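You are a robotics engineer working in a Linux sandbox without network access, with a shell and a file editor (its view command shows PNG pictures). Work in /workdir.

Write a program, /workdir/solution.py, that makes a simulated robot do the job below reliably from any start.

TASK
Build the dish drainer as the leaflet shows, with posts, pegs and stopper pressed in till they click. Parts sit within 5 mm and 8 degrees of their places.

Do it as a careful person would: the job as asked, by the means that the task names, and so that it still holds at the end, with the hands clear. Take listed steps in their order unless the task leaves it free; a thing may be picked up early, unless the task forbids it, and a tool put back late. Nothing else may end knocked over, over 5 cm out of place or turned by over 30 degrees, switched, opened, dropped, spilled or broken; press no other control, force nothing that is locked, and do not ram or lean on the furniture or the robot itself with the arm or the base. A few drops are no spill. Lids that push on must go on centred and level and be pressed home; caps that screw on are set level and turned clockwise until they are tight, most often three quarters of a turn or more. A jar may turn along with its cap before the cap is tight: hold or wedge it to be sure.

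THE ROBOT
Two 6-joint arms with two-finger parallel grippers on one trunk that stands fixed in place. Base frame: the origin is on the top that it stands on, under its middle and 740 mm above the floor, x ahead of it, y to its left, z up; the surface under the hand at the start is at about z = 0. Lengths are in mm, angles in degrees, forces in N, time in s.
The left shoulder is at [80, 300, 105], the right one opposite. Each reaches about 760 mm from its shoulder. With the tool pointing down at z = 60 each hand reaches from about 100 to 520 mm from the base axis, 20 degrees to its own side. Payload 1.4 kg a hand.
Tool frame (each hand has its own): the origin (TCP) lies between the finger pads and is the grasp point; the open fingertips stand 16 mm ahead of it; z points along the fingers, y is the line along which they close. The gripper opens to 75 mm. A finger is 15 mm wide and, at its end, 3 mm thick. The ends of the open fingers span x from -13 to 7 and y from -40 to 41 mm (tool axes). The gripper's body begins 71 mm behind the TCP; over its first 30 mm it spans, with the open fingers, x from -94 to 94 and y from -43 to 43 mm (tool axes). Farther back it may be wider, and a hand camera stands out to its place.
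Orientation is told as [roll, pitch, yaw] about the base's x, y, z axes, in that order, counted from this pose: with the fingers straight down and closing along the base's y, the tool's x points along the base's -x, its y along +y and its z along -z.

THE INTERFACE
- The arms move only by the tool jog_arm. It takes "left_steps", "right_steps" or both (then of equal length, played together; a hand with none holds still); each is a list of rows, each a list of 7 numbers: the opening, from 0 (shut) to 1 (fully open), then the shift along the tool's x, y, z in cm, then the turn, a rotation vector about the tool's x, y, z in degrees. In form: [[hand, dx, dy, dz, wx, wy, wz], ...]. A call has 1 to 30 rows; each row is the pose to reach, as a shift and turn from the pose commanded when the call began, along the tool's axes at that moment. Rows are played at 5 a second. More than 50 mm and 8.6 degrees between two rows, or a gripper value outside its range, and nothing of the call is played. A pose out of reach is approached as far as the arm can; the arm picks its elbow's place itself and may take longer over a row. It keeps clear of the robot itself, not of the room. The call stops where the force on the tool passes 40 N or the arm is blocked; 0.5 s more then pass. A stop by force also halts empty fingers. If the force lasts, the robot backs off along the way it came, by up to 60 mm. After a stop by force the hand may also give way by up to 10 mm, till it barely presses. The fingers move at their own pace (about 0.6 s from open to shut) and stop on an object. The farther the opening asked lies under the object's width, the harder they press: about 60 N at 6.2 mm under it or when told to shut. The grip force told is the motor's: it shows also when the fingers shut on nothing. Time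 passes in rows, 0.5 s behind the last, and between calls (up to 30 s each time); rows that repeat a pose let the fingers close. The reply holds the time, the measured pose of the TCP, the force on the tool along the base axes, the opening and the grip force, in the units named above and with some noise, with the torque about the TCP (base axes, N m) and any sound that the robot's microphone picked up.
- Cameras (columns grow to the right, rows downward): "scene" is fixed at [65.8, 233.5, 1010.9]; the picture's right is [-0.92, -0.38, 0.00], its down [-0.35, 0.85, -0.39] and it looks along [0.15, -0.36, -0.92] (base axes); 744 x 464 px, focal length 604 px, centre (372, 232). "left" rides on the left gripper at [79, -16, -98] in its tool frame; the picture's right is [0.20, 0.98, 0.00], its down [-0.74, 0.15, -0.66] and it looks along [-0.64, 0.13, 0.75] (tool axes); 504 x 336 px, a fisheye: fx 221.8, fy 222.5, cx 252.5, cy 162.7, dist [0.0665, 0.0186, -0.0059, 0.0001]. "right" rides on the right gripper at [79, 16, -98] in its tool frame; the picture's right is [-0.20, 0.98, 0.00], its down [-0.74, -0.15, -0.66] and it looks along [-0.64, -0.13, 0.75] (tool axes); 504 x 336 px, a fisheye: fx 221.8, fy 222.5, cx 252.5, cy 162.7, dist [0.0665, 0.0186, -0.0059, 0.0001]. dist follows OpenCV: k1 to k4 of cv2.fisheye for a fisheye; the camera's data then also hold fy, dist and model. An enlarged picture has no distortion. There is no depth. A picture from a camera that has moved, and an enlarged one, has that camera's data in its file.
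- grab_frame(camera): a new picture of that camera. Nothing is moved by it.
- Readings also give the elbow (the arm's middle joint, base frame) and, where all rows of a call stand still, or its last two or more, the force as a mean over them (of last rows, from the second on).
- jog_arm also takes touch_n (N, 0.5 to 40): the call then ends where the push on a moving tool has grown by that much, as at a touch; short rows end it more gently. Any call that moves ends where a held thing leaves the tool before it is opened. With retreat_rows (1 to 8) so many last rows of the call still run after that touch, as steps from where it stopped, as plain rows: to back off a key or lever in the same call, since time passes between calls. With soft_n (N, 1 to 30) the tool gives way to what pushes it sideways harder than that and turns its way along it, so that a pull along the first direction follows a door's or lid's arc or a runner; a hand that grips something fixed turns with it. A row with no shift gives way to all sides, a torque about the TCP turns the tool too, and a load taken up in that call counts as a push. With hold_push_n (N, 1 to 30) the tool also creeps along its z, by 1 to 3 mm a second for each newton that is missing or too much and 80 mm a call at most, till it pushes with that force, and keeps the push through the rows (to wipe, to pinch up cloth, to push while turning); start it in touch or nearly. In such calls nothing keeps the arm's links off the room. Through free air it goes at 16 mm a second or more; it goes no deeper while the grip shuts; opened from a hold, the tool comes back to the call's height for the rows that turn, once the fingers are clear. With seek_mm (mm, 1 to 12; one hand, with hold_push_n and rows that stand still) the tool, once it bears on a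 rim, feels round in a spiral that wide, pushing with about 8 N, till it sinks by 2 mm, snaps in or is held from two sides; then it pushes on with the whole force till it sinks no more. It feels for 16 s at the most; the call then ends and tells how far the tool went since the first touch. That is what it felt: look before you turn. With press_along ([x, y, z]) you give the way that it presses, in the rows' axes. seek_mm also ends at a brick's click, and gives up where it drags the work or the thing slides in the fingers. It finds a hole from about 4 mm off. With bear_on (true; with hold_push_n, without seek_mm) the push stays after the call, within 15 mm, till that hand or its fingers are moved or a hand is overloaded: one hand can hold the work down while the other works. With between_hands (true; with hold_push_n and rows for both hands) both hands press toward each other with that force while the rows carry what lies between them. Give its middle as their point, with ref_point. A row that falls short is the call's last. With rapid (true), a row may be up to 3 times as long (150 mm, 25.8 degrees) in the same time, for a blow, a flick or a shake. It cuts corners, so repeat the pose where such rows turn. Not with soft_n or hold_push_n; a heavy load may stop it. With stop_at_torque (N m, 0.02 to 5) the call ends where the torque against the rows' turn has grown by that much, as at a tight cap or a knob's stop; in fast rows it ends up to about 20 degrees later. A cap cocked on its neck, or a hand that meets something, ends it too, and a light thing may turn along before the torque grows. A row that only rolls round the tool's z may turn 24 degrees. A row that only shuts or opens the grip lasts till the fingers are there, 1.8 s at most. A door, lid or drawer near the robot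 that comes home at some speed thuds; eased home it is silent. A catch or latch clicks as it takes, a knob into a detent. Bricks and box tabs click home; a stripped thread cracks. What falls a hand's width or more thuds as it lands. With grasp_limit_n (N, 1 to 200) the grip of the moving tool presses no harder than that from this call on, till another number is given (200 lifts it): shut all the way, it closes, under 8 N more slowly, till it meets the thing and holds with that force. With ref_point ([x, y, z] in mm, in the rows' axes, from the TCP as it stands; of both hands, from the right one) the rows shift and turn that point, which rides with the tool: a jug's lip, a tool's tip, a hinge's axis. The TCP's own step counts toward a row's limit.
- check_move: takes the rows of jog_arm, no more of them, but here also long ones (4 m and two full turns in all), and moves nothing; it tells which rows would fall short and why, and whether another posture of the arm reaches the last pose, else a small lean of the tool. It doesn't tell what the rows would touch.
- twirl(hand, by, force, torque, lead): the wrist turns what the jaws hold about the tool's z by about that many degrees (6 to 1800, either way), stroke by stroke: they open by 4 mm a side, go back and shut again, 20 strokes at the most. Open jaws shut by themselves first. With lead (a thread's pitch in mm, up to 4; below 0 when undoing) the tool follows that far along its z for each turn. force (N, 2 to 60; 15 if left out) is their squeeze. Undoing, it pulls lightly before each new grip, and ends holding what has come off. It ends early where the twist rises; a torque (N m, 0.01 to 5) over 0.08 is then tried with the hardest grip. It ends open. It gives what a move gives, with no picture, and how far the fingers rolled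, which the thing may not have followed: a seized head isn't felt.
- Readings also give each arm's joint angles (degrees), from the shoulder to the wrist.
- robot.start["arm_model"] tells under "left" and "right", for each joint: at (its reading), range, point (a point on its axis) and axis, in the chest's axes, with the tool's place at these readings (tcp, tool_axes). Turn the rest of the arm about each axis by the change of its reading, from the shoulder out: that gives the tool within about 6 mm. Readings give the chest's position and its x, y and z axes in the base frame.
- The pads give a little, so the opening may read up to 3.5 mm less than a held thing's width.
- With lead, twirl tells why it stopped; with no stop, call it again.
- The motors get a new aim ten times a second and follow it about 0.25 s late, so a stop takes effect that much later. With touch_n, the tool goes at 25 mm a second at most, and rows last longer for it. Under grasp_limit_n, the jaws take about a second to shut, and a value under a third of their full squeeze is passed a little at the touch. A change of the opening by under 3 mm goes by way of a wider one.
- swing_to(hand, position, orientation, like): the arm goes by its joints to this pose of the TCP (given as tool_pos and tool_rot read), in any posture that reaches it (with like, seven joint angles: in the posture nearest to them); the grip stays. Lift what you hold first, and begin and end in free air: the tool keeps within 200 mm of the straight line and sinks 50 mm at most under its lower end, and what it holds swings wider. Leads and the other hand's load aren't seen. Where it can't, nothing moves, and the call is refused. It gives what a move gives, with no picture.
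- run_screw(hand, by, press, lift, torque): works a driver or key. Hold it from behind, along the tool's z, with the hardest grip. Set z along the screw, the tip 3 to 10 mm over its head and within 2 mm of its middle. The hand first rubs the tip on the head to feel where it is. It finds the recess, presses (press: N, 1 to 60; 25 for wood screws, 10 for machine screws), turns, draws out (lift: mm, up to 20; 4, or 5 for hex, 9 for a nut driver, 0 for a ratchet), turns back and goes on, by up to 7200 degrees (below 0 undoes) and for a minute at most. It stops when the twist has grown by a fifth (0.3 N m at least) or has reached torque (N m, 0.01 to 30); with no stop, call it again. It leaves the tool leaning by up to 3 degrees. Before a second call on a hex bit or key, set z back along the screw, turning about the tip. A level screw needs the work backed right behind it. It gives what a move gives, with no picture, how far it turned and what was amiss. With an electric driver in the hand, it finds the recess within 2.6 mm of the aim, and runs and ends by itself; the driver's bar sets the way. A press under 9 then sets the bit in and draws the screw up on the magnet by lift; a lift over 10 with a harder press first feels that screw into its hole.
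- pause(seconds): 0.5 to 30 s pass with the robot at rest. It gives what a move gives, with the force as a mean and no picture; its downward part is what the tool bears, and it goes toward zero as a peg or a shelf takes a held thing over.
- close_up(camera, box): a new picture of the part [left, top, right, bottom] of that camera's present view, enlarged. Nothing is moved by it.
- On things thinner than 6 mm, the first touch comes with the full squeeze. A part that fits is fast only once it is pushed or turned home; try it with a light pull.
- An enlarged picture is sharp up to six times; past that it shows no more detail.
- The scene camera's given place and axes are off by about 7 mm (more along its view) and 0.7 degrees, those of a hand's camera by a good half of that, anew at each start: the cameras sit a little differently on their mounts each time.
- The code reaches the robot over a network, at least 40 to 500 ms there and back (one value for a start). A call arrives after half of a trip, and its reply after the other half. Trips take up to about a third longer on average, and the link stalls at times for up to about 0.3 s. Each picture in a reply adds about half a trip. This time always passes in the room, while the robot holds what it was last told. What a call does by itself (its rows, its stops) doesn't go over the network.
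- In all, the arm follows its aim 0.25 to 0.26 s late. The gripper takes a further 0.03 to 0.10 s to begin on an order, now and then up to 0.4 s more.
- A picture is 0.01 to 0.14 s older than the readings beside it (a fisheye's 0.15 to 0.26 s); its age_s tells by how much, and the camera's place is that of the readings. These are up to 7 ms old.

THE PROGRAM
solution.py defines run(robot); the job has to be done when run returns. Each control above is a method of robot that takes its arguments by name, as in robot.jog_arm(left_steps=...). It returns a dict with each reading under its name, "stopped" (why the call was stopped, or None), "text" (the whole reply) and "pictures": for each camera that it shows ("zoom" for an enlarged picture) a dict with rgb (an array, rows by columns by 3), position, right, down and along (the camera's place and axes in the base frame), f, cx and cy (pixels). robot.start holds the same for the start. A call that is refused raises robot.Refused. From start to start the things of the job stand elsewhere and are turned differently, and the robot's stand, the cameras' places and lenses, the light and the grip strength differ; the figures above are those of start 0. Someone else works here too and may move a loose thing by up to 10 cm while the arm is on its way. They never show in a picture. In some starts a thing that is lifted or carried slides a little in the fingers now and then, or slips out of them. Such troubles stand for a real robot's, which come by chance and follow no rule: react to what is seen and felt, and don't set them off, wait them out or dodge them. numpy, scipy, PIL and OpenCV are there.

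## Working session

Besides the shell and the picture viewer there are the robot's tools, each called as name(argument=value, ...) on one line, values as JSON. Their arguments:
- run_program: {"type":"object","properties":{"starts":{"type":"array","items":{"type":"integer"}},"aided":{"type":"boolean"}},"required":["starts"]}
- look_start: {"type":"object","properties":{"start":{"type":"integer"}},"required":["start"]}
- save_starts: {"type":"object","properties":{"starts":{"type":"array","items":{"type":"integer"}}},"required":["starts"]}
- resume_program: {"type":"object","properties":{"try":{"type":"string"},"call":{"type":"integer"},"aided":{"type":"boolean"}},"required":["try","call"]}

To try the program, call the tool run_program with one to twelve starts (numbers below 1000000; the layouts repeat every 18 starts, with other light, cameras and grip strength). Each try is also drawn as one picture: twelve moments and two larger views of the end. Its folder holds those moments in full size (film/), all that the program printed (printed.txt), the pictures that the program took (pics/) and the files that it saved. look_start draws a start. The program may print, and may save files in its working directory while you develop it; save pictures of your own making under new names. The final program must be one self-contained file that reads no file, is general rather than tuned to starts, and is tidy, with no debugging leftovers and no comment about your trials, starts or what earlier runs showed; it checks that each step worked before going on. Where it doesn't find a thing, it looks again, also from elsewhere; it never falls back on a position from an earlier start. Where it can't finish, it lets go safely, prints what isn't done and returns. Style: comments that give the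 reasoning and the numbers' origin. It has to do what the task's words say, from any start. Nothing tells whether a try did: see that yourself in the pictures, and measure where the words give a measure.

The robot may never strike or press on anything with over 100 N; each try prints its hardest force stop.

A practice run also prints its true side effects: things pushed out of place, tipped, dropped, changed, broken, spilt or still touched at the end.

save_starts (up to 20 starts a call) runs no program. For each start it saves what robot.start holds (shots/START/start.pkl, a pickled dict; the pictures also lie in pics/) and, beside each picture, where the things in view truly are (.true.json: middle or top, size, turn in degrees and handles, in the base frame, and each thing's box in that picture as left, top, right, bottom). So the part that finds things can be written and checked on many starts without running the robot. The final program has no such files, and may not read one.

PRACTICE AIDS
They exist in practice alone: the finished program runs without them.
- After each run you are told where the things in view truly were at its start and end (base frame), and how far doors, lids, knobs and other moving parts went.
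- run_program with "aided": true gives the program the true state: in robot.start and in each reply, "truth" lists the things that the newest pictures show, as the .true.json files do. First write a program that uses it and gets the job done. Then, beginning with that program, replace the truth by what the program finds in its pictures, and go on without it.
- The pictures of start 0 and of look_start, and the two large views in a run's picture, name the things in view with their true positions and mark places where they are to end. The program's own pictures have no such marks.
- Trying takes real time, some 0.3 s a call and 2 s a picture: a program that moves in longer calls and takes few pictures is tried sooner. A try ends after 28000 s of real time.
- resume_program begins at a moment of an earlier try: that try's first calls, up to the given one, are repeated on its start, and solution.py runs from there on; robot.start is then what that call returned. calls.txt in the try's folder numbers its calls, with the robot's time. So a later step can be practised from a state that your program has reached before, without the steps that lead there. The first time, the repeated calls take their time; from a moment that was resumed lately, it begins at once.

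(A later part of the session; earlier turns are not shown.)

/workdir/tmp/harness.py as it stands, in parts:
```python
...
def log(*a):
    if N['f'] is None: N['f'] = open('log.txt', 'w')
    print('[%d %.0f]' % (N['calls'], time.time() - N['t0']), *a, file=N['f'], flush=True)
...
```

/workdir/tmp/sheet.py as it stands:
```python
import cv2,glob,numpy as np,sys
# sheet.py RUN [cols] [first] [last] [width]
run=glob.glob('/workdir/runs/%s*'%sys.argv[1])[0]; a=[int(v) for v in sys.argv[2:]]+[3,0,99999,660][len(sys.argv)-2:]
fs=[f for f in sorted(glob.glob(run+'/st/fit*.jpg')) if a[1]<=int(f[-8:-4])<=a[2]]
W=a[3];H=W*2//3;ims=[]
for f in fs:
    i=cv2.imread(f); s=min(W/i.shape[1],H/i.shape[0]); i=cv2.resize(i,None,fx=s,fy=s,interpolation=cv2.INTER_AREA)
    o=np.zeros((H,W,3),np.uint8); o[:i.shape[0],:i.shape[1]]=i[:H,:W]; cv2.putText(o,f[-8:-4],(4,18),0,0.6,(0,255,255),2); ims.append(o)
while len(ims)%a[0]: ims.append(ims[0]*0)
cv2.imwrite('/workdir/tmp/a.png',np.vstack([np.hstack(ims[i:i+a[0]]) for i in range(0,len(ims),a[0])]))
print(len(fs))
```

run_program(starts=[21,28,23])

```text
start 21: the program ran to its end; ended at 943 s after 415 calls; force stops 0; side effects: none; picture: runs/022_start21/film.png
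truly, at the start (base frame, mm): drip tray middle [354.0, -351.0, 11.0], turned -86.0 degrees; plate hoop middle [259.0, -601.0, 47.0], turned 3.0 degrees; plate hoop middle [295.0, -599.0, 47.0], turned 3.0 degrees; plate hoop middle [331.0, -597.0, 47.0], turned 3.0 degrees; plate hoop middle [366.0, -595.0, 47.0], turned 3.0 degrees; plate hoop middle [402.0, -594.0, 47.0], turned 3.0 degrees; plate hoop middle [438.0, -592.0, 47.0], turned 3.0 degrees; cutlery cup middle [96.0, -581.0, 40.0], turned 134.0 degrees; cutlery cup middle [315.0, -706.0, 40.0], turned 88.0 degrees; long rail middle [181.0, -360.0, 7.0], turned -89.0 degrees; short rail middle [-14.0, -210.0, 7.0], turned -90.0 degrees; long rail middle [217.0, -360.0, 7.0], turned -90.0 degrees; short rail middle [349.0, -130.0, 7.0], turned -1.0 degrees; corner post middle [231.0, -61.0, 50.0], turned 94.0 degrees; corner post middle [275.0, -58.0, 50.0], turned 94.0 degrees; corner post middle [319.0, -55.0, 50.0], turned 94.0 degrees
truly, at the end (base frame, mm): drip tray middle [354.0, -352.0, 11.0], turned -86.0 degrees; plate hoop middle [356.0, -368.0, 47.0], turned 94.0 degrees; plate hoop middle [354.0, -342.0, 47.0], turned 94.0 degrees; plate hoop middle [352.0, -314.0, 47.0], turned 94.0 degrees; plate hoop middle [349.0, -288.0, 47.0], turned 94.0 degrees; plate hoop middle [348.0, -261.0, 47.0], turned 95.0 degrees; plate hoop middle [346.0, -234.0, 47.0], turned 94.0 degrees; cutlery cup middle [395.0, -454.0, 45.0], turned 94.0 degrees; cutlery cup middle [329.0, -459.0, 45.0], turned 95.0 degrees; long rail middle [437.0, -345.0, 68.0], turned 94.0 degrees; short rail middle [343.0, -209.0, 82.0], turned -176.0 degrees; long rail middle [272.0, -357.0, 68.0], turned -86.0 degrees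; short rail middle [365.0, -495.0, 82.0], turned 4.0 degrees; corner post middle [282.0, -500.0, 50.0], turned 50.0 degrees; corner post middle [427.0, -203.0, 50.0], turned 80.0 degrees; corner post middle [261.0, -215.0, 50.0], turned 109.0 degrees
The dish drainer is built.

start 28: the program ran to its end; ended at 1029 s after 448 calls; force stops 0; side effects: none; picture: runs/022_start28/film.png
truly, at the start (base frame, mm): drip tray middle [399.0, -71.0, 11.0], turned -89.0 degrees; plate hoop middle [380.0, -347.0, 47.0], turned 0.0 degrees; plate hoop middle [416.0, -347.0, 47.0], turned 0.0 degrees; plate hoop middle [452.0, -347.0, 47.0], turned 0.0 degrees; plate hoop middle [488.0, -347.0, 47.0], turned 0.0 degrees; plate hoop middle [524.0, -346.0, 47.0], turned 0.0 degrees; plate hoop middle [560.0, -346.0, 47.0], turned 0.0 degrees; cutlery cup middle [152.0, -77.0, 40.0], turned 1.0 degrees; cutlery cup middle [291.0, -383.0, 40.0], turned 25.0 degrees; long rail middle [223.0, -55.0, 7.0], turned -90.0 degrees; short rail middle [354.0, 285.0, 7.0], turned 3.0 degrees; long rail middle [267.0, -60.0, 7.0], turned -90.0 degrees; short rail middle [406.0, 141.0, 7.0], turned -174.0 degrees; corner post middle [363.0, 202.0, 50.0], turned 92.0 degrees; corner post middle [407.0, 203.0, 50.0], turned 92.0 degrees; corner post middle [451.0, 204.0, 50.0], turned 92.0 degrees
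truly, at the end (base frame, mm): drip tray middle [406.0, -78.0, 11.0], turned -89.0 degrees; plate hoop middle [407.0, -95.0, 47.0], turned 91.0 degrees; plate hoop middle [406.0, -68.0, 47.0], turned 91.0 degrees; plate hoop middle [405.0, -41.0, 47.0], turned 91.0 degrees; plate hoop middle [405.0, -14.0, 47.0], turned 91.0 degrees; plate hoop middle [404.0, 13.0, 47.0], turned 91.0 degrees; plate hoop middle [404.0, 40.0, 47.0], turned 91.0 degrees; cutlery cup middle [442.0, -181.0, 45.0], turned -89.0 degrees; cutlery cup middle [374.0, -183.0, 45.0], turned 91.0 degrees; long rail middle [489.0, -76.0, 68.0], turned -89.0 degrees; short rail middle [404.0, 66.0, 82.0], turned 1.0 degrees; long rail middle [324.0, -79.0, 68.0], turned -89.0 degrees; short rail middle [409.0, -220.0, 82.0], turned -179.0 degrees; corner post middle [492.0, -219.0, 50.0], turned 47.0 degrees; corner post middle [326.0, -222.0, 50.0], turned 45.0 degrees; corner post middle [487.0, 67.0, 50.0], turned 76.0 degrees
stopper: not where it was: stopper
post: no free way for the right arm
short rail: out of reach
short rail: out of reach
The dish drainer is built.

start 23: the program ran to its end; ended at 2240 s after 2368 calls; force stops 0; side effects: none; picture: runs/022_start23/film.png
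truly, at the start (base frame, mm): drip tray middle [363.0, -258.0, 11.0], turned -87.0 degrees; plate hoop middle [223.0, -551.0, 47.0], turned 4.0 degrees; plate hoop middle [259.0, -548.0, 47.0], turned 4.0 degrees; plate hoop middle [295.0, -545.0, 47.0], turned 4.0 degrees; plate hoop middle [331.0, -542.0, 47.0], turned 4.0 degrees; plate hoop middle [367.0, -540.0, 47.0], turned 4.0 degrees; plate hoop middle [403.0, -537.0, 47.0], turned 4.0 degrees; cutlery cup middle [109.0, -419.0, 40.0], turned 40.0 degrees; cutlery cup middle [109.0, -523.0, 40.0], turned -21.0 degrees; long rail middle [151.0, -157.0, 7.0], turned 85.0 degrees; short rail middle [336.0, -54.0, 7.0], turned 2.0 degrees; long rail middle [210.0, -245.0, 7.0], turned -86.0 degrees; short rail middle [346.0, -16.0, 7.0], turned 0.0 degrees; corner post middle [298.0, 33.0, 50.0], turned 89.0 degrees; corner post middle [342.0, 33.0, 50.0], turned 89.0 degrees; corner post middle [386.0, 32.0, 50.0], turned 89.0 degrees
truly, at the end (base frame, mm): drip tray middle [363.0, -258.0, 11.0], turned -87.0 degrees; plate hoop middle [223.0, -551.0, 47.0], turned 4.0 degrees; plate hoop middle [259.0, -548.0, 47.0], turned 4.0 degrees; plate hoop middle [295.0, -545.0, 47.0], turned 4.0 degrees; plate hoop middle [331.0, -542.0, 47.0], turned 4.0 degrees; plate hoop middle [367.0, -540.0, 47.0], turned 4.0 degrees; plate hoop middle [403.0, -537.0, 47.0], turned 4.0 degrees; cutlery cup middle [109.0, -419.0, 40.0], turned 40.0 degrees; cutlery cup middle [109.0, -523.0, 40.0], turned -21.0 degrees; long rail middle [151.0, -157.0, 7.0], turned 85.0 degrees; short rail middle [336.0, -54.0, 7.0], turned 2.0 degrees; long rail middle [210.0, -245.0, 7.0], turned -86.0 degrees; short rail middle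 [346.0, -16.0, 7.0], turned 0.0 degrees; corner post middle [298.0, 33.0, 50.0], turned 89.0 degrees; corner post middle [342.0, 33.0, 50.0], turned 89.0 degrees; corner post middle [386.0, 32.0, 50.0], turned 89.0 degrees

hoop: no free way for the left arm
hoop: no free way for the left arm
hoop: no free way for the left arm
hoop: no free way for the left arm
hoop: no free way for the left arm
hoop: no free way for the left arm
hoop: no free way for the left arm
hoop: no free way for the left arm
hoop: no free way for the left arm
hoop: no free way for the left arm
hoop: no free way for the left arm
hoop: no free way for the left arm
post: no free way for the left arm
post: no free way for the left arm
post: no free way for the left arm
post: no free way for the left arm
post: no free way for the left arm
post: no free way for the left arm
post: no free way for the left arm
post: no free way for the left arm
post: no free way for the left arm
post: no free way for the left arm
post: no free way for the left arm
post: no free way for the left arm
post: no free way for the left arm
post: no free way for the left arm
post: no free way for the left arm
post: no free way for the left arm
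post: no free way for the left arm
post: no free way for the left arm
post: no free way for the left arm
post: no free way for the left arm
post: no free way for the left arm
post: no free way for the left arm
post: no free way for the left arm
post: no free way for the left arm
post: no free way for the left arm
post: no free way for the left arm
post: no free way for the left arm
post: no free way for the left arm
peg: no free way for the left arm
peg: no free way for the left arm
peg: no free way for the left arm
peg: no free way for the left arm
peg: no free way for the left arm
peg: no free way for the left arm
peg: no free way for the left arm
peg: no free way for the left arm
peg: no free way for the left arm
peg: no free way for the left arm
peg: no free way for the left arm
peg: no free way for the left arm
peg: no free way for the left arm
peg: no free way for the left arm
cup: no free way for the left arm
cup: no free way for the left arm
cup: no free way for the left arm
cup: no free way for the left arm
cup: no free way for the left arm
cup: no free way for the left arm
cup: no free way for the left arm
cup: no free way for the left arm
cup: no free way for the left arm
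cup: no free way for the left arm
cup: no free way for the left arm
cup: no free way for the left arm
cup: no free way for the left arm
cup: no free way for the left arm
Not mounted: stopper, hoop, hoop, hoop, hoop, hoop, hoop, post, post, post, post, peg, peg, cup, cup, long rail, long rail, short rail, short rail
```

```bash
cd /workdir; head -90 runs/022_start23/log.txt | cut -c1-260
```

```text
[0 1]   wall [array([ 100., -642.,    0.]), array([ 500., -642.,    0.])] 0.034295549354400025
[2 4]   route 1 0.0 40.0 [40. 40.]
[3 6]   route 1 0.0 40.0 [40. 40.]
[5 11]   route 1 0.0 40.0 [40. 40.]
[6 13]   route 1 0.0 40.0 [40. 40.]
[8 19]   wall [array([ 100. , -645.5,    0. ]), array([ 500. , -641.5,    0. ])] 0.034887385023645606
[8 20]   try tray [ 357. -255.    0.] [0. 0. 1.] -> [ 355.25 -255.42    4.86] [-0.01 -0.    1.  ] 93 0.52 235 1.0 False
[8 20]   try tray [ 357. -255.    0.] [0. 0. 1.] -> [ 355.18 -255.4     4.54] [-0.01 -0.    1.  ] -87 0.9 412 1.0 True
[8 21]   try leaflet [ 484.29 -379.63    0.  ] [0. 0. 1.] -> [ 486.07 -259.72    3.91] [0. 0. 1.] -1 1.0 161 1.0 True
[8 21]   try leaflet [ 484.29 -299.63    0.  ] [0. 0. 1.] -> [ 486.07 -259.71    3.93] [0. 0. 1.] -1 1.0 161 1.0 True
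[8 21]   try leaflet [ 484.29 -219.63    0.  ] [0. 0. 1.] -> [ 486.06 -259.71    3.94] [0. 0. 1.] -1 1.0 161 1.0 True
[8 21]   try leaflet [ 484.29 -139.63    0.  ] [0. 0. 1.] -> [ 486.05 -259.7     3.96] [0. 0. 1.] -1 1.0 161 1.0 True
[8 23]   try holder [372.  27.   0.] [0. 0. 1.] -> [373.46  30.43  -2.38] [ 0.01 -0.    1.  ] -1 0.86 181 1.0 True
[8 24]   try rack [ 297. -540.    0.] [0. 0. 1.] -> [ 301.42 -543.85    2.14] [ 0.01 -0.    1.  ] 4 0.88 417 1.0 True
[8 26]   try long rail [ 204. -246.    0.] [0. 0. 1.] -> [ 203.92 -245.05   -1.55] [0. 0. 1.] 93 1.0 90 1.0 True
[8 28]   try long rail [ 147. -132.    0.] [0. 0. 1.] -> [ 145.02 -155.76   -2.21] [0. 0. 1.] 85 1.0 66 1.0 False
[8 28]   try long rail [273. -57.   0.] [0. 0. 1.] -> [269.72 -56.64  -0.61] [0. 0. 1.] 2 0.62 54 1.0 False
[8 28]   try long rail [291. -15.   0.] [0. 0. 1.] -> [280.06 -16.23  -1.52] [ 0. -0.  1.] 180 0.62 53 1.0 False
[8 28]   try short rail [ 147. -132.    0.] [0. 0. 1.] -> [ 146.84 -131.93    0.01] [-0. -0.  1.] 85 0.72 44 1.0 False
[8 28]   try short rail [339. -15.   0.] [0. 0. 1.] -> [339.92 -16.55  -0.89] [0. 0. 1.] 0 1.0 58 1.0 True
[8 29]   try short rail [ 147. -132.    0.] [0. 0. 1.] -> [ 147.02 -131.85    0.02] [-0. -0.  1.] 85 0.72 44 1.0 False
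[8 29]   try short rail [330. -54.   0.] [0. 0. 1.] -> [330.11 -54.56  -0.65] [0. 0. 1.] 2 1.0 58 1.0 True
[8 29]   try cup [ 103.53 -524.55    0.  ] [0. 0. 1.] -> [ 102.01 -522.24   -0.47] [0. 0. 1.] -17 0.93 51 1.0 True
[8 29]   try cup [ 103.53 -524.55    0.  ] [0. 0. 1.] -> [ 108.49 -522.7     0.02] [0. 0. 1.] 29 0.41 23 1.0 False
[8 29]   try cup [ 103.53 -524.55    0.  ] [0. 0. 1.] -> [ 106.1  -523.01    0.54] [-0. -0.  1.] 66 0.59 33 1.0 False
[8 29]   try cup [ 103.53 -524.55    0.  ] [0. 0. 1.] -> [ 102.23 -521.99   -0.54] [-0.  0.  1.] 85 0.61 33 1.0 True
[8 29]   try cup [ 103.53 -524.55    0.  ] [0. 0. 1.] -> [ 104.69 -521.09   -0.07] [-0. -0.  1.] 142 0.61 34 1.0 True
[8 29]   try cup [ 103.53 -524.55    0.  ] [0. 0. 1.] -> [ 102.79 -522.49   -1.03] [0. 0. 1.] 157 0.94 49 1.0 True
[8 29]   try cup [ 104.54 -422.28    0.  ] [0. 0. 1.] -> [  97.06 -417.83   -0.38] [-0.  0.  1.] 9 0.47 24 1.0 False
[8 29]   try cup [ 104.54 -422.28    0.  ] [0. 0. 1.] -> [ 102.85 -418.09   -0.56] [-0. -0.  1.] 38 0.81 46 1.0 True
[8 29]   try cup [ 104.54 -422.28    0.  ] [0. 0. 1.] -> [ 103.3  -417.75   -0.06] [-0. -0.  1.] 43 0.83 45 1.0 True
[8 30]   try cup [ 104.54 -422.28    0.  ] [0. 0. 1.] -> [ 103.14 -421.83   -0.21] [ 0. -0.  1.] 118 0.57 28 1.0 False
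[8 30]   try cup [ 104.54 -422.28    0.  ] [0. 0. 1.] -> [ 104.54 -417.59   -0.05] [-0. -0.  1.] 148 0.56 30 1.0 False
[8 30]   try cup [ 104.68 -422.08    0.  ] [0. 0. 1.] -> [  94.99 -421.83   -0.06] [-0. -0.  1.] 3 0.54 29 1.0 False
[8 30]   try cup [ 104.68 -422.08    0.  ] [0. 0. 1.] -> [ 102.97 -417.97   -0.45] [-0. -0.  1.] 38 0.82 45 1.0 True
[8 30]   try cup [ 104.68 -422.08    0.  ] [0. 0. 1.] -> [ 103.4  -417.53   -0.13] [-0. -0.  1.] 43 0.85 44 1.0 True
[8 30]   try cup [ 104.68 -422.08    0.  ] [0. 0. 1.] -> [  99.72 -416.7    -0.28] [ 0. -0.  1.] 98 0.46 25 1.0 False
[8 30]   try cup [ 104.68 -422.08    0.  ] [0. 0. 1.] -> [ 103.19 -420.86   -0.11] [ 0. -0.  1.] 118 0.54 28 1.0 False
[8 30]   try cup [ 104.68 -422.08    0.  ] [0. 0. 1.] -> [ 104.87 -417.26   -0.18] [ 0. -0.  1.] 149 0.55 30 1.0 False
[8 30]   try stopper [ 39.84 -69.34   0.  ] [0. 0. 1.] -> [ 40.03 -68.23   0.1 ] [0. 0. 1.] 0 0.69 11 1.0 True
[8 31]  look at [ 145.02 -155.75    4.79] ['long rail']
[8 31]   route 1 0.0 9.1 [ 9.1 40. ]
[9 41]    lag [ 0.2   0.   -0.23  0.27 -0.14 -0.27] [-1.  1. -1. -1. -1.  1.] band [0.12 0.2  0.25 0.4  0.38 0.6 ] bias [0. 0. 0. 0. 0. 0.] [-0.2  0.3  0.8]
[10 44]   see left tray 0.82 134 [-32.86  12.22 -27.42  -0.79   2.75   2.04] [ 359.11 -255.48    0.01] True
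[10 44]   see left rack 0.66 253 [-0.54 -0.44  2.87 -0.51  1.35  0.04] [ 310.93 -541.52    0.05] True
[10 44]   see left long rail 1.0 96 [-0.37 -0.28 -0.38  0.04  0.04 -0.15] [ 211.66 -242.31   -0.01] True
[10 44]   see left short rail 1.0 20 [ 0.36  0.24  0.15  0.01  0.02 -0.07] [340.37 -53.48  -0.01] True
[10 44]   see left cup 0.68 19 [-0.12 -0.04  0.64 -0.06  0.13 -0.1 ] [ 108.09 -519.09    0.02] True
[10 44]   see left cup 0.51 20 [-0.28  0.34  0.49  0.07  0.02 -0.61] [ 109.82 -416.02    0.02] True
[10 44]   see left stopper 0.0 0 [0. 0. 0. 0. 0. 0.] [ 50.84 -65.23   0.  ] False
[10 45]   try long rail [ 156. -153.    0.] [0. 0. 1.] -> [ 155.12 -154.23   -0.73] [0. 0. 1.] 85 1.0 105 1.0 True
[10 46]   route 1 0.0 36.7 [40.   36.75]
[11 50]    lag [-0.04  0.22 -0.6  -0.18 -0.17  0.15] [ 1. -1.  1.  1. -1.  1.] band [0.08 0.2  0.3  0.35 0.41 0.55] bias [ 0.07  0.   -0.08  0.09 -0.05 -0.09] [-0.1 -0.9  0.2]
[12 51]   see left tray 0.76 330 [-3.29  1.46 -2.07  0.01  0.29  0.16] [ 364.32 -253.73   -0.04] True
[12 51]   see left holder 0.8 169 [ 0.66 -0.56 -0.79 -0.08  0.03 -0.07] [391.15  35.74  -0.02] True
[12 51]   see left rack 0.73 298 [ 0.05  0.01 -0.07  0.01  0.02  0.04] [ 311.91 -538.39    0.02] True
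[12 51]   see left long rail 0.97 57 [ 0.05  0.17  0.19  0.02  0.   -0.02] [ 212.14 -239.42    0.01] True
[12 51]   see left long rail 1.0 51 [-0.09  0.24  0.26  0.03 -0.01  0.04] [ 154.43 -150.63    0.01] True
[12 51]   see left short rail 1.0 69 [ 0.03  0.22 -0.26 -0.02  0.02 -0.  ] [350.91 -12.02  -0.05] True
[12 51]   see left short rail 1.0 68 [-0.11  0.15 -0.16 -0.01  0.03  0.09] [340.69 -50.16  -0.04] True
[12 51]   see left cup 0.73 19 [-0.07  0.01  0.04 -0.    0.    0.05] [ 108.89 -516.17    0.02] True
[12 52]   see left cup 0.55 16 [-0.11  0.04  0.14  0.01  0.01  0.04] [ 110.13 -412.37    0.04] True
[12 52]   see left stopper 0.82 9 [-0.04 -0.34  0.1   0.01  0.01 -0.01] [ 50.5  -61.47   0.  ] False
[12 52]   route 1 0.0 40.0 [40. 40.]
[13 55]    lag [-0.28 -0.07  0.04 -0.3  -0.15  0.02] [ 1. -1.  1.  1. -1.  1.] band [0.12 0.2  0.25 0.4  0.38 0.6 ] bias [0. 0. 0. 0. 0. 0.] [ 1.5 -1.5  2.8]
[14 57]   see right tray 0.82 434 [ 13.5  -10.75  -6.24  -0.86  -3.23   2.42] [ 364.31 -254.49   -0.01] True
[14 57]   see right rack 0.74 96 [-0.04  0.17 -0.38  0.05  0.01  0.01] [ 311.12 -539.26    0.  ] True
[14 57]   see right long rail 1.0 112 [-0.03  0.14 -0.1  -0.03 -0.02  0.05] [ 211.59 -240.33   -0.01] True
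[14 57]   see right long rail 1.0 105 [ 0.18  0.15  0.15  0.02 -0.01 -0.02] [ 154.01 -151.12    0.03] True
[15 60] PLAN stopper right 1.2 [ 0.  0. 35.] [ 0.47  0.   -0.88] [ 50.1  -62.29   0.  ] [0. 0. 1.] 
[15 60]  near 5.4 34.8
[15 60]   route 3 0.0 22.9 [36.86 38.12]
[17 72]   route 3 0.0 30.0 [40.   34.83]
[19 80]    lag [-0.26  0.08 -0.25  0.18 -0.17 -0.39] [ 1. -1.  1. -1.  1. -1.] band [0.06 0.21 0.26 0.34 0.41 0.6 ] bias [-0.1  -0.03  0.01 -0.1  -0.05  0.01] [0.3 0.9 0.9]
[20 83]   see right long rail 1.0 162 [11.32 10.11  0.35 -0.08 -0.88 -0.12] [ 147.05 -149.84    0.09] True
[20 83]   WIDER stopper 0.5 19
[20 83]   see right stopper 0.9 35 [-2.7  -4.51  4.82 -0.    0.34 -0.12] [ 42.29 -64.02   4.26] True
[20 83]  pre [-12.34   5.82  -0.69  -0.3   -0.85  -1.05]
[21 85]    lag [ 0.18 -0.42  0.11  0.01  0.13 -0.2 ] [ 1.  1. -1. -1.  1.  1.] band [0.03 0.2  0.21 0.31 0.38 0.68] bias [-0.19  0.   -0.08 -0.04 -0.12 -0.13] [ 0.7 -3.  -1.6]
[22 88]   see right long rail 1.0 139 [ 0.16  0.12 -0.23  0.08 -0.03  0.04] [ 147.64 -150.16    0.08] True
[22 88]   see right stopper 0.94 45 [-0.04 -0.82  0.93  0.01  0.24 -0.01] [ 42.44 -64.87   4.95] True
[22 88]  pre [ 1.24  1.37 -2.   -0.02 -0.36 -0.31]
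[23 91]    lag [ 0.24  0.02 -0.06 -0.14  0.26  0.19] [ 1.  1.  1. -1.  1.  1.] band [0.06 0.11 0.19 0.3  0.4  0.64] bias [-0.13 -0.14 -0.04 -0.04 -0.07 -0.2 ] [ 0.3 -1.1  1. ]
[23 91]  at [-0.65 -0.02  0.13  0.18  0.01 -0.05] [ 0.3 -1.1  1. ]
[24 92]  shut 19.3 [-1.17 -0.24 -0.44  0.08  0.13 -0.04] [0.8 1.2 3.9]
[26 95] TROUBLE the fingers missed the stopper
[26 95] MARK trouble
[36 108]   route 1 0.0 37.9 [37.9  38.12]
[37 109]   route 1 0.0 32.4 [32.37 40.  ]
[39 113]   route blocked [ 40.  40.  40.  40.  40.  40.  40.  40.  40.  40.  40.  40.  40.  40.  40.  40.  40.  40.  40.  40.  40.  40.  40.  40. -13.  40.  40.  40.  32.  40.  40.  40.  40.  40.]
```

View /workdir/runs/022_start23/film.png

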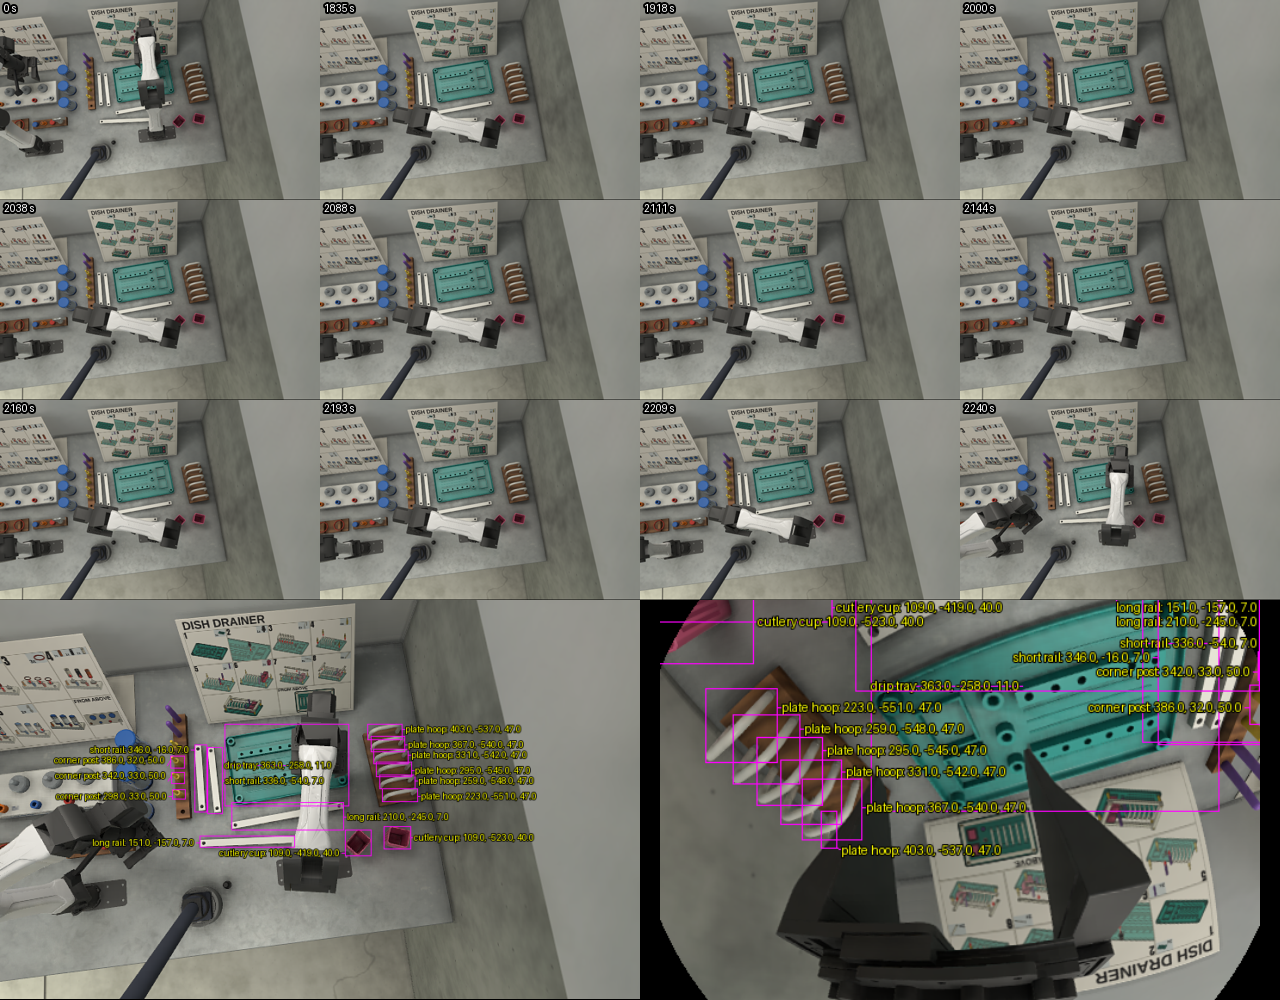

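```bash
cd /workdir && for s in 21 28 23; do tail -1 runs/022_start$s/log.txt | cut -c1-100; ls -l --time-style=full-iso runs/022_start$s/log.txt runs/022_start$s/film.png; done; ls runs/022_start23/st | head -30; python3 tmp/sheet.py 022_start23 2 20 22 1000
```

```text
[415 1584]    lag [-0.05 -0.26  0.24 -0.06  0.02 -0.13] [ 1.  1. -1.  1.  1. -1.] band [0.05 0.2  0.
-rw-r--r-- 1 agent agent 1672701 1970-01-01 00:00:00.000000000 +0000 runs/022_start21/film.png
-rw-r--r-- 1 agent agent   72607 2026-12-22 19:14:56.736954391 +0000 runs/022_start21/log.txt
[448 1646]    lag [-0.66  0.1  -0.06 -0.37  0.03 -0.82] [-1. -1.  1.  1.  1. -1.] band [0.05 0.22 0.
-rw-r--r-- 1 agent agent 1848667 1970-01-01 00:00:00.000000000 +0000 runs/022_start28/film.png
-rw-r--r-- 1 agent agent   78304 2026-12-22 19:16:00.357082129 +0000 runs/022_start28/log.txt
[2368 2677]    lag [-0.11 -0.08  0.23 -0.2  -0.08  0.27] [ 1.  1.  1.  1.  1. -1.] band [0.07 0.03 0
-rw-r--r-- 1 agent agent 1399434 1970-01-01 00:00:00.000000000 +0000 runs/022_start23/film.png
-rw-r--r-- 1 agent agent   85038 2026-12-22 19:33:10.496343291 +0000 runs/022_start23/log.txt
fit0008.jpg
fit0010.jpg
fit0012.jpg
fit0014.jpg
fit0015.jpg
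fit0020.jpg
fit0022.jpg
fit0034.jpg
fit0046.jpg
fit0058.jpg
fit0070.jpg
fit0082.jpg
fit0094.jpg
fit0100.jpg
fit0112.jpg
fit0124.jpg
fit0136.jpg
fit0148.jpg
fit0160.jpg
fit0172.jpg
fit0178.jpg
fit0190.jpg
fit0202.jpg
fit0214.jpg
fit0226.jpg
fit0238.jpg
fit0250.jpg
fit0256.jpg
fit0268.jpg
fit0280.jpg
2
```

View /workdir/tmp/a.png

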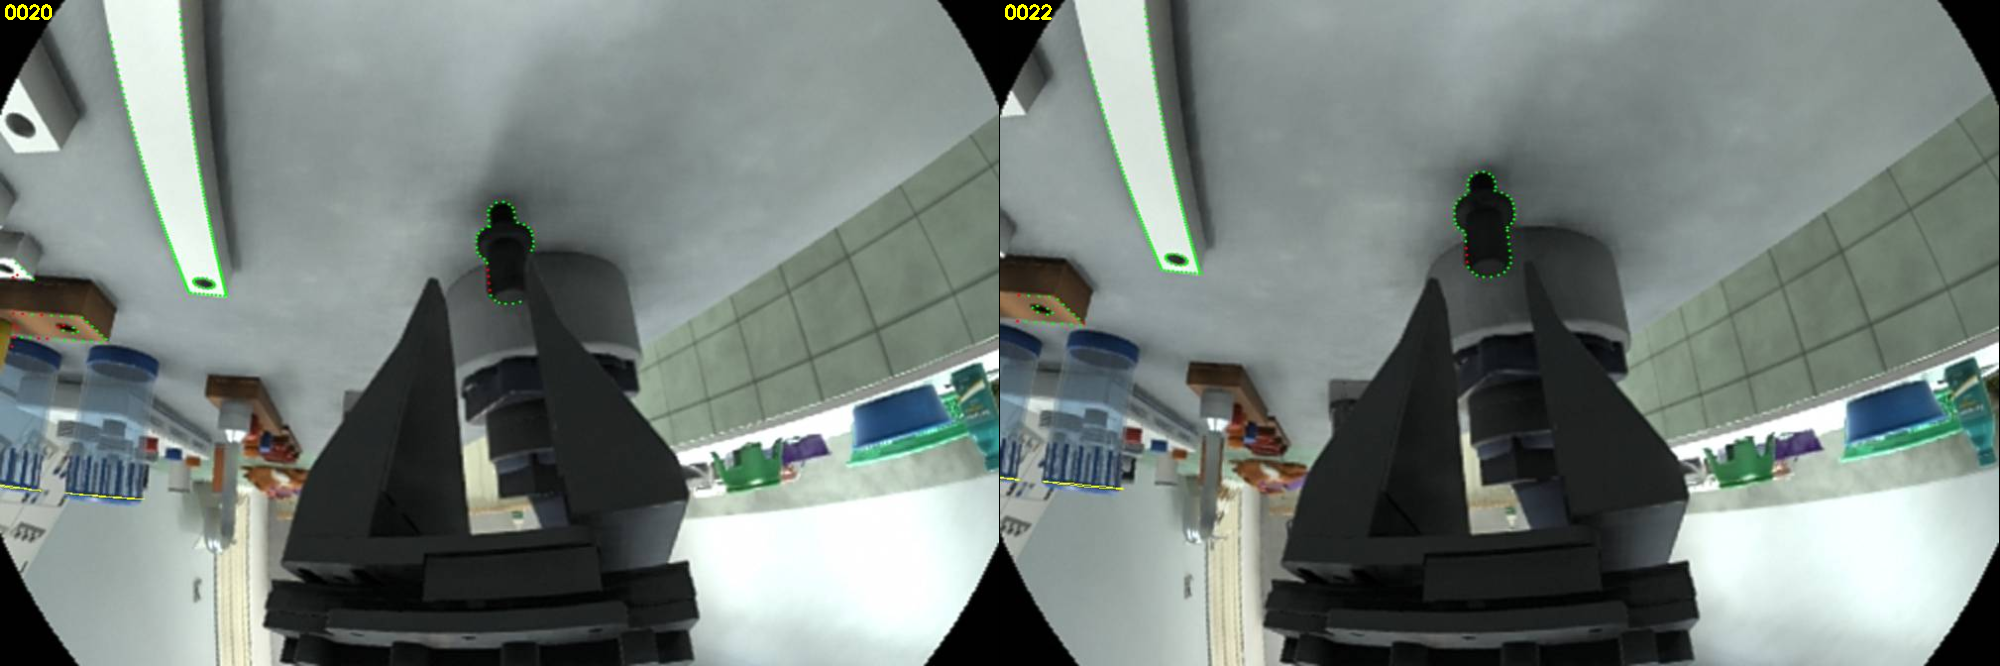

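```bash
cd /workdir; cat > tmp/lg.sh <<'E'
#!/bin/bash
# lg.sh RUN FROM TO [all]
f=$(ls -d /workdir/runs/$1* | head -1)/log.txt
awk -v a=${2:-0} -v b=${3:-99999} '{n=substr($1,2)+0; if($1 !~ /^\[/ || (n>=a && n<=b)) print}' $f | if [ -z "$4" ]; then grep -v -e '   lag' -e '  try' -e '  route [0-9]' -e 'text {' -e '  see'; elif [ "$4" = see ]; then grep -v -e '   lag' -e '  try' -e '  route [0-9]'; else cat; fi | cut -c1-230
E
chmod +x tmp/lg.sh; grep -n -e TROUBLE -e WIDER -e LOST -e STOP -e 'False$' -e review runs/022_start28/log.txt | grep -v try | cut -c1-200; echo;  grep -n -e TROUBLE -e WIDER -e LOST -e STOP -e 'False$' -e review runs/022_start21/log.txt | grep -v try | cut -c1-200
```

```text
57:[15 59]   see right stopper 0.0 0 [0. 0. 0. 0. 0. 0.] [187.17  83.95   0.02] False
58:[15 59] TROUBLE not where it was: stopper
128:[38 131]   WIDER stopper 0.69 27
142:[43 147]   see left stopper 0.0 0 [0. 0. 0. 0. 0. 0.] [267.26  41.65 218.43] False
152:[45 157]   see right stopper 0.42 8 [ 1.95 -2.48  2.13  0.11  0.57  0.  ] [267.11  41.73 219.1 ] False
440:[211 757] TROUBLE no free way for the right arm
517:[262 942]   see right peg 0.03 4 [ 1.84  0.09 -0.14  0.02 -0.31 -0.03] [ 447.21 -123.94   32.39] False
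528:[267 963]  pushed [[8.8, 0.1, 14.0]] [ 1.2 -1.8  8.2] False
529:[267 963]  in [[8.8, 0.1, 14.0]] [ 1.2 -1.8  8.2] False
536:[272 978]   see right peg 0.0 0 [0. 0. 0. 0. 0. 0.] [ 458.76 -130.26   39.09] False
543:[275 993]  pushed [[-1.0, 0.7, 5.8]] [ 2.2 -1.9  7.3] False
579:[296 1079]  pushed [[0.5, 0.1, 4.2]] [ 2.7 -3.6  7.7] False
624:[322 1175]   see right holder 0.0 0 [0. 0. 0. 0. 0. 0.] [456.47 203.24  -0.28] False
628:[322 1175]   see right short rail 0.67 8 [ 0.04 -0.06 -0.17 -0.01 -0.01 -0.  ] [409.46 138.43   0.  ] False
657:[337 1240]   see right tray 0.42 231 [ 0.58 -0.14  0.04  0.06  0.15 -0.08] [408.   -80.89  -0.44] False
658:[337 1240]   see right holder 0.46 19 [-0.19  0.12 -0.05  0.    0.02  0.01] [456.38 203.41  -0.3 ] False
661:[337 1240]   see right short rail 0.33 5 [-0.09  0.09  0.2   0.02  0.01  0.01] [358.63 282.21   0.02] False
704:[361 1334]   see right tray 0.49 338 [-0.39  0.24  0.97  0.11  0.15  0.09] [408.21 -80.41  -0.58] False
705:[361 1334]   see right holder 0.0 0 [0. 0. 0. 0. 0. 0.] [456.38 203.31  -0.32] False
706:[361 1334]   see right short rail 0.0 0 [0. 0. 0. 0. 0. 0.] [409.41 138.31  -0.02] False
748:[384 1430]   see right rack 0.0 0 [0. 0. 0. 0. 0. 0.] [ 472.   -350.15   -0.49] False
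777:[400 1494]   see scene tray 0.37 11 [-0.03  0.   -0.   -0.    0.    0.01] [407.05 -79.54  -1.17] False
789:[405 1514]   STOP left hand out of reach, approached as far as the arm can: row 30 (row 30: the arm would meet the robot's body; short by 9.0 mm and 2.0 degrees)
790:[406 1515] TROUBLE out of reach
792:[409 1519]   STOP left hand out of reach, approached as far as the arm can: row 1 (row 1: the arm would meet the robot's body; short by 5.0 mm and 0.0 degrees)
793:[411 1522]   STOP left hand out of reach, approached as far as the arm can: row 8 (row 8: the arm would meet the robot's body; short by 7.0 mm and 2.0 degrees)
794:[412 1523] TROUBLE out of reach
811:[427 1563]   WIDER short rail 0.74 92

77:[17 68]   see right short rail 0.31 8 [-0.01  0.24  0.47  0.05 -0.02 -0.02] [ -10.43 -205.14    0.01] False
107:[32 123]  pushed [[-0.2, -0.7, 0.8]] [0.7 0.2 1.9] False
356:[172 576]  pushed [[-0.0, 0.1, 2.9]] [ 0.3 -0.6  1.2] False
415:[206 687]  pushed [[0.8, -0.5, 2.3]] [ 0.3 -0.6  0.5] False
447:[226 771]  pushed [[-0.1, -0.0, 13.1]] [-4.3  1.3  5.9] False
448:[226 771]  in [[-0.1, -0.0, 13.1]] [-4.3  1.3  5.9] False
462:[234 798]  pushed [[-0.8, -1.1, 12.3]] [ 0.3 -1.3 14.1] False
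464:[235 838]  sought [[0.8, -0.4, 12.1]] [-4.  -1.7 11.7] False
465:[235 838]  in [[0.8, -0.4, 12.1]] [-4.  -1.7 11.7] False
479:[243 866]  pushed [[-1.4, 0.4, 12.6]] [ 0.2 -0.5 14.6] False
481:[244 906]  sought [[0.9, 2.3, 12.4]] [-3.  -1.8 10.3] False
482:[244 906]  in [[0.9, 2.3, 12.4]] [-3.  -1.8 10.3] False
500:[254 938]  pushed [[-0.6, 1.2, 12.5]] [ 1.5 -1.4 13.8] False
502:[255 973]  sought [[4.9, -1.3, 3.6]] [-0.6  0.6  3.5] False
529:[273 1045]  pushed [[0.1, 0.3, 7.0]] [-1.  -0.7  4.5] False
563:[290 1105]  pushed [[0.2, -1.1, 8.0], [0.2, -1.1, 8.0]] [1.2 0.  4.6] False
564:[290 1105]  in [[0.2, -1.1, 8.0], [0.2, -1.1, 8.0]] [1.2 0.  4.6] False
623:[328 1256]   see right short rail 0.11 5 [-0.02  0.87  0.94  0.1  -0.05  0.03] [  -5.3  -212.67   -0.  ] False
638:[337 1292]   see scene tray 0.0 0 [0. 0. 0. 0. 0. 0.] [ 365.78 -350.97   -1.21] False
660:[351 1344]   see right rack 0.0 0 [0. 0. 0. 0. 0. 0.] [ 362.67 -596.51    0.49] False
697:[371 1418]   see right rack 0.0 0 [0. 0. 0. 0. 0. 0.] [ 362.68 -596.61    0.5 ] False
698:[371 1418]   WIDER short rail 0.92 98
```

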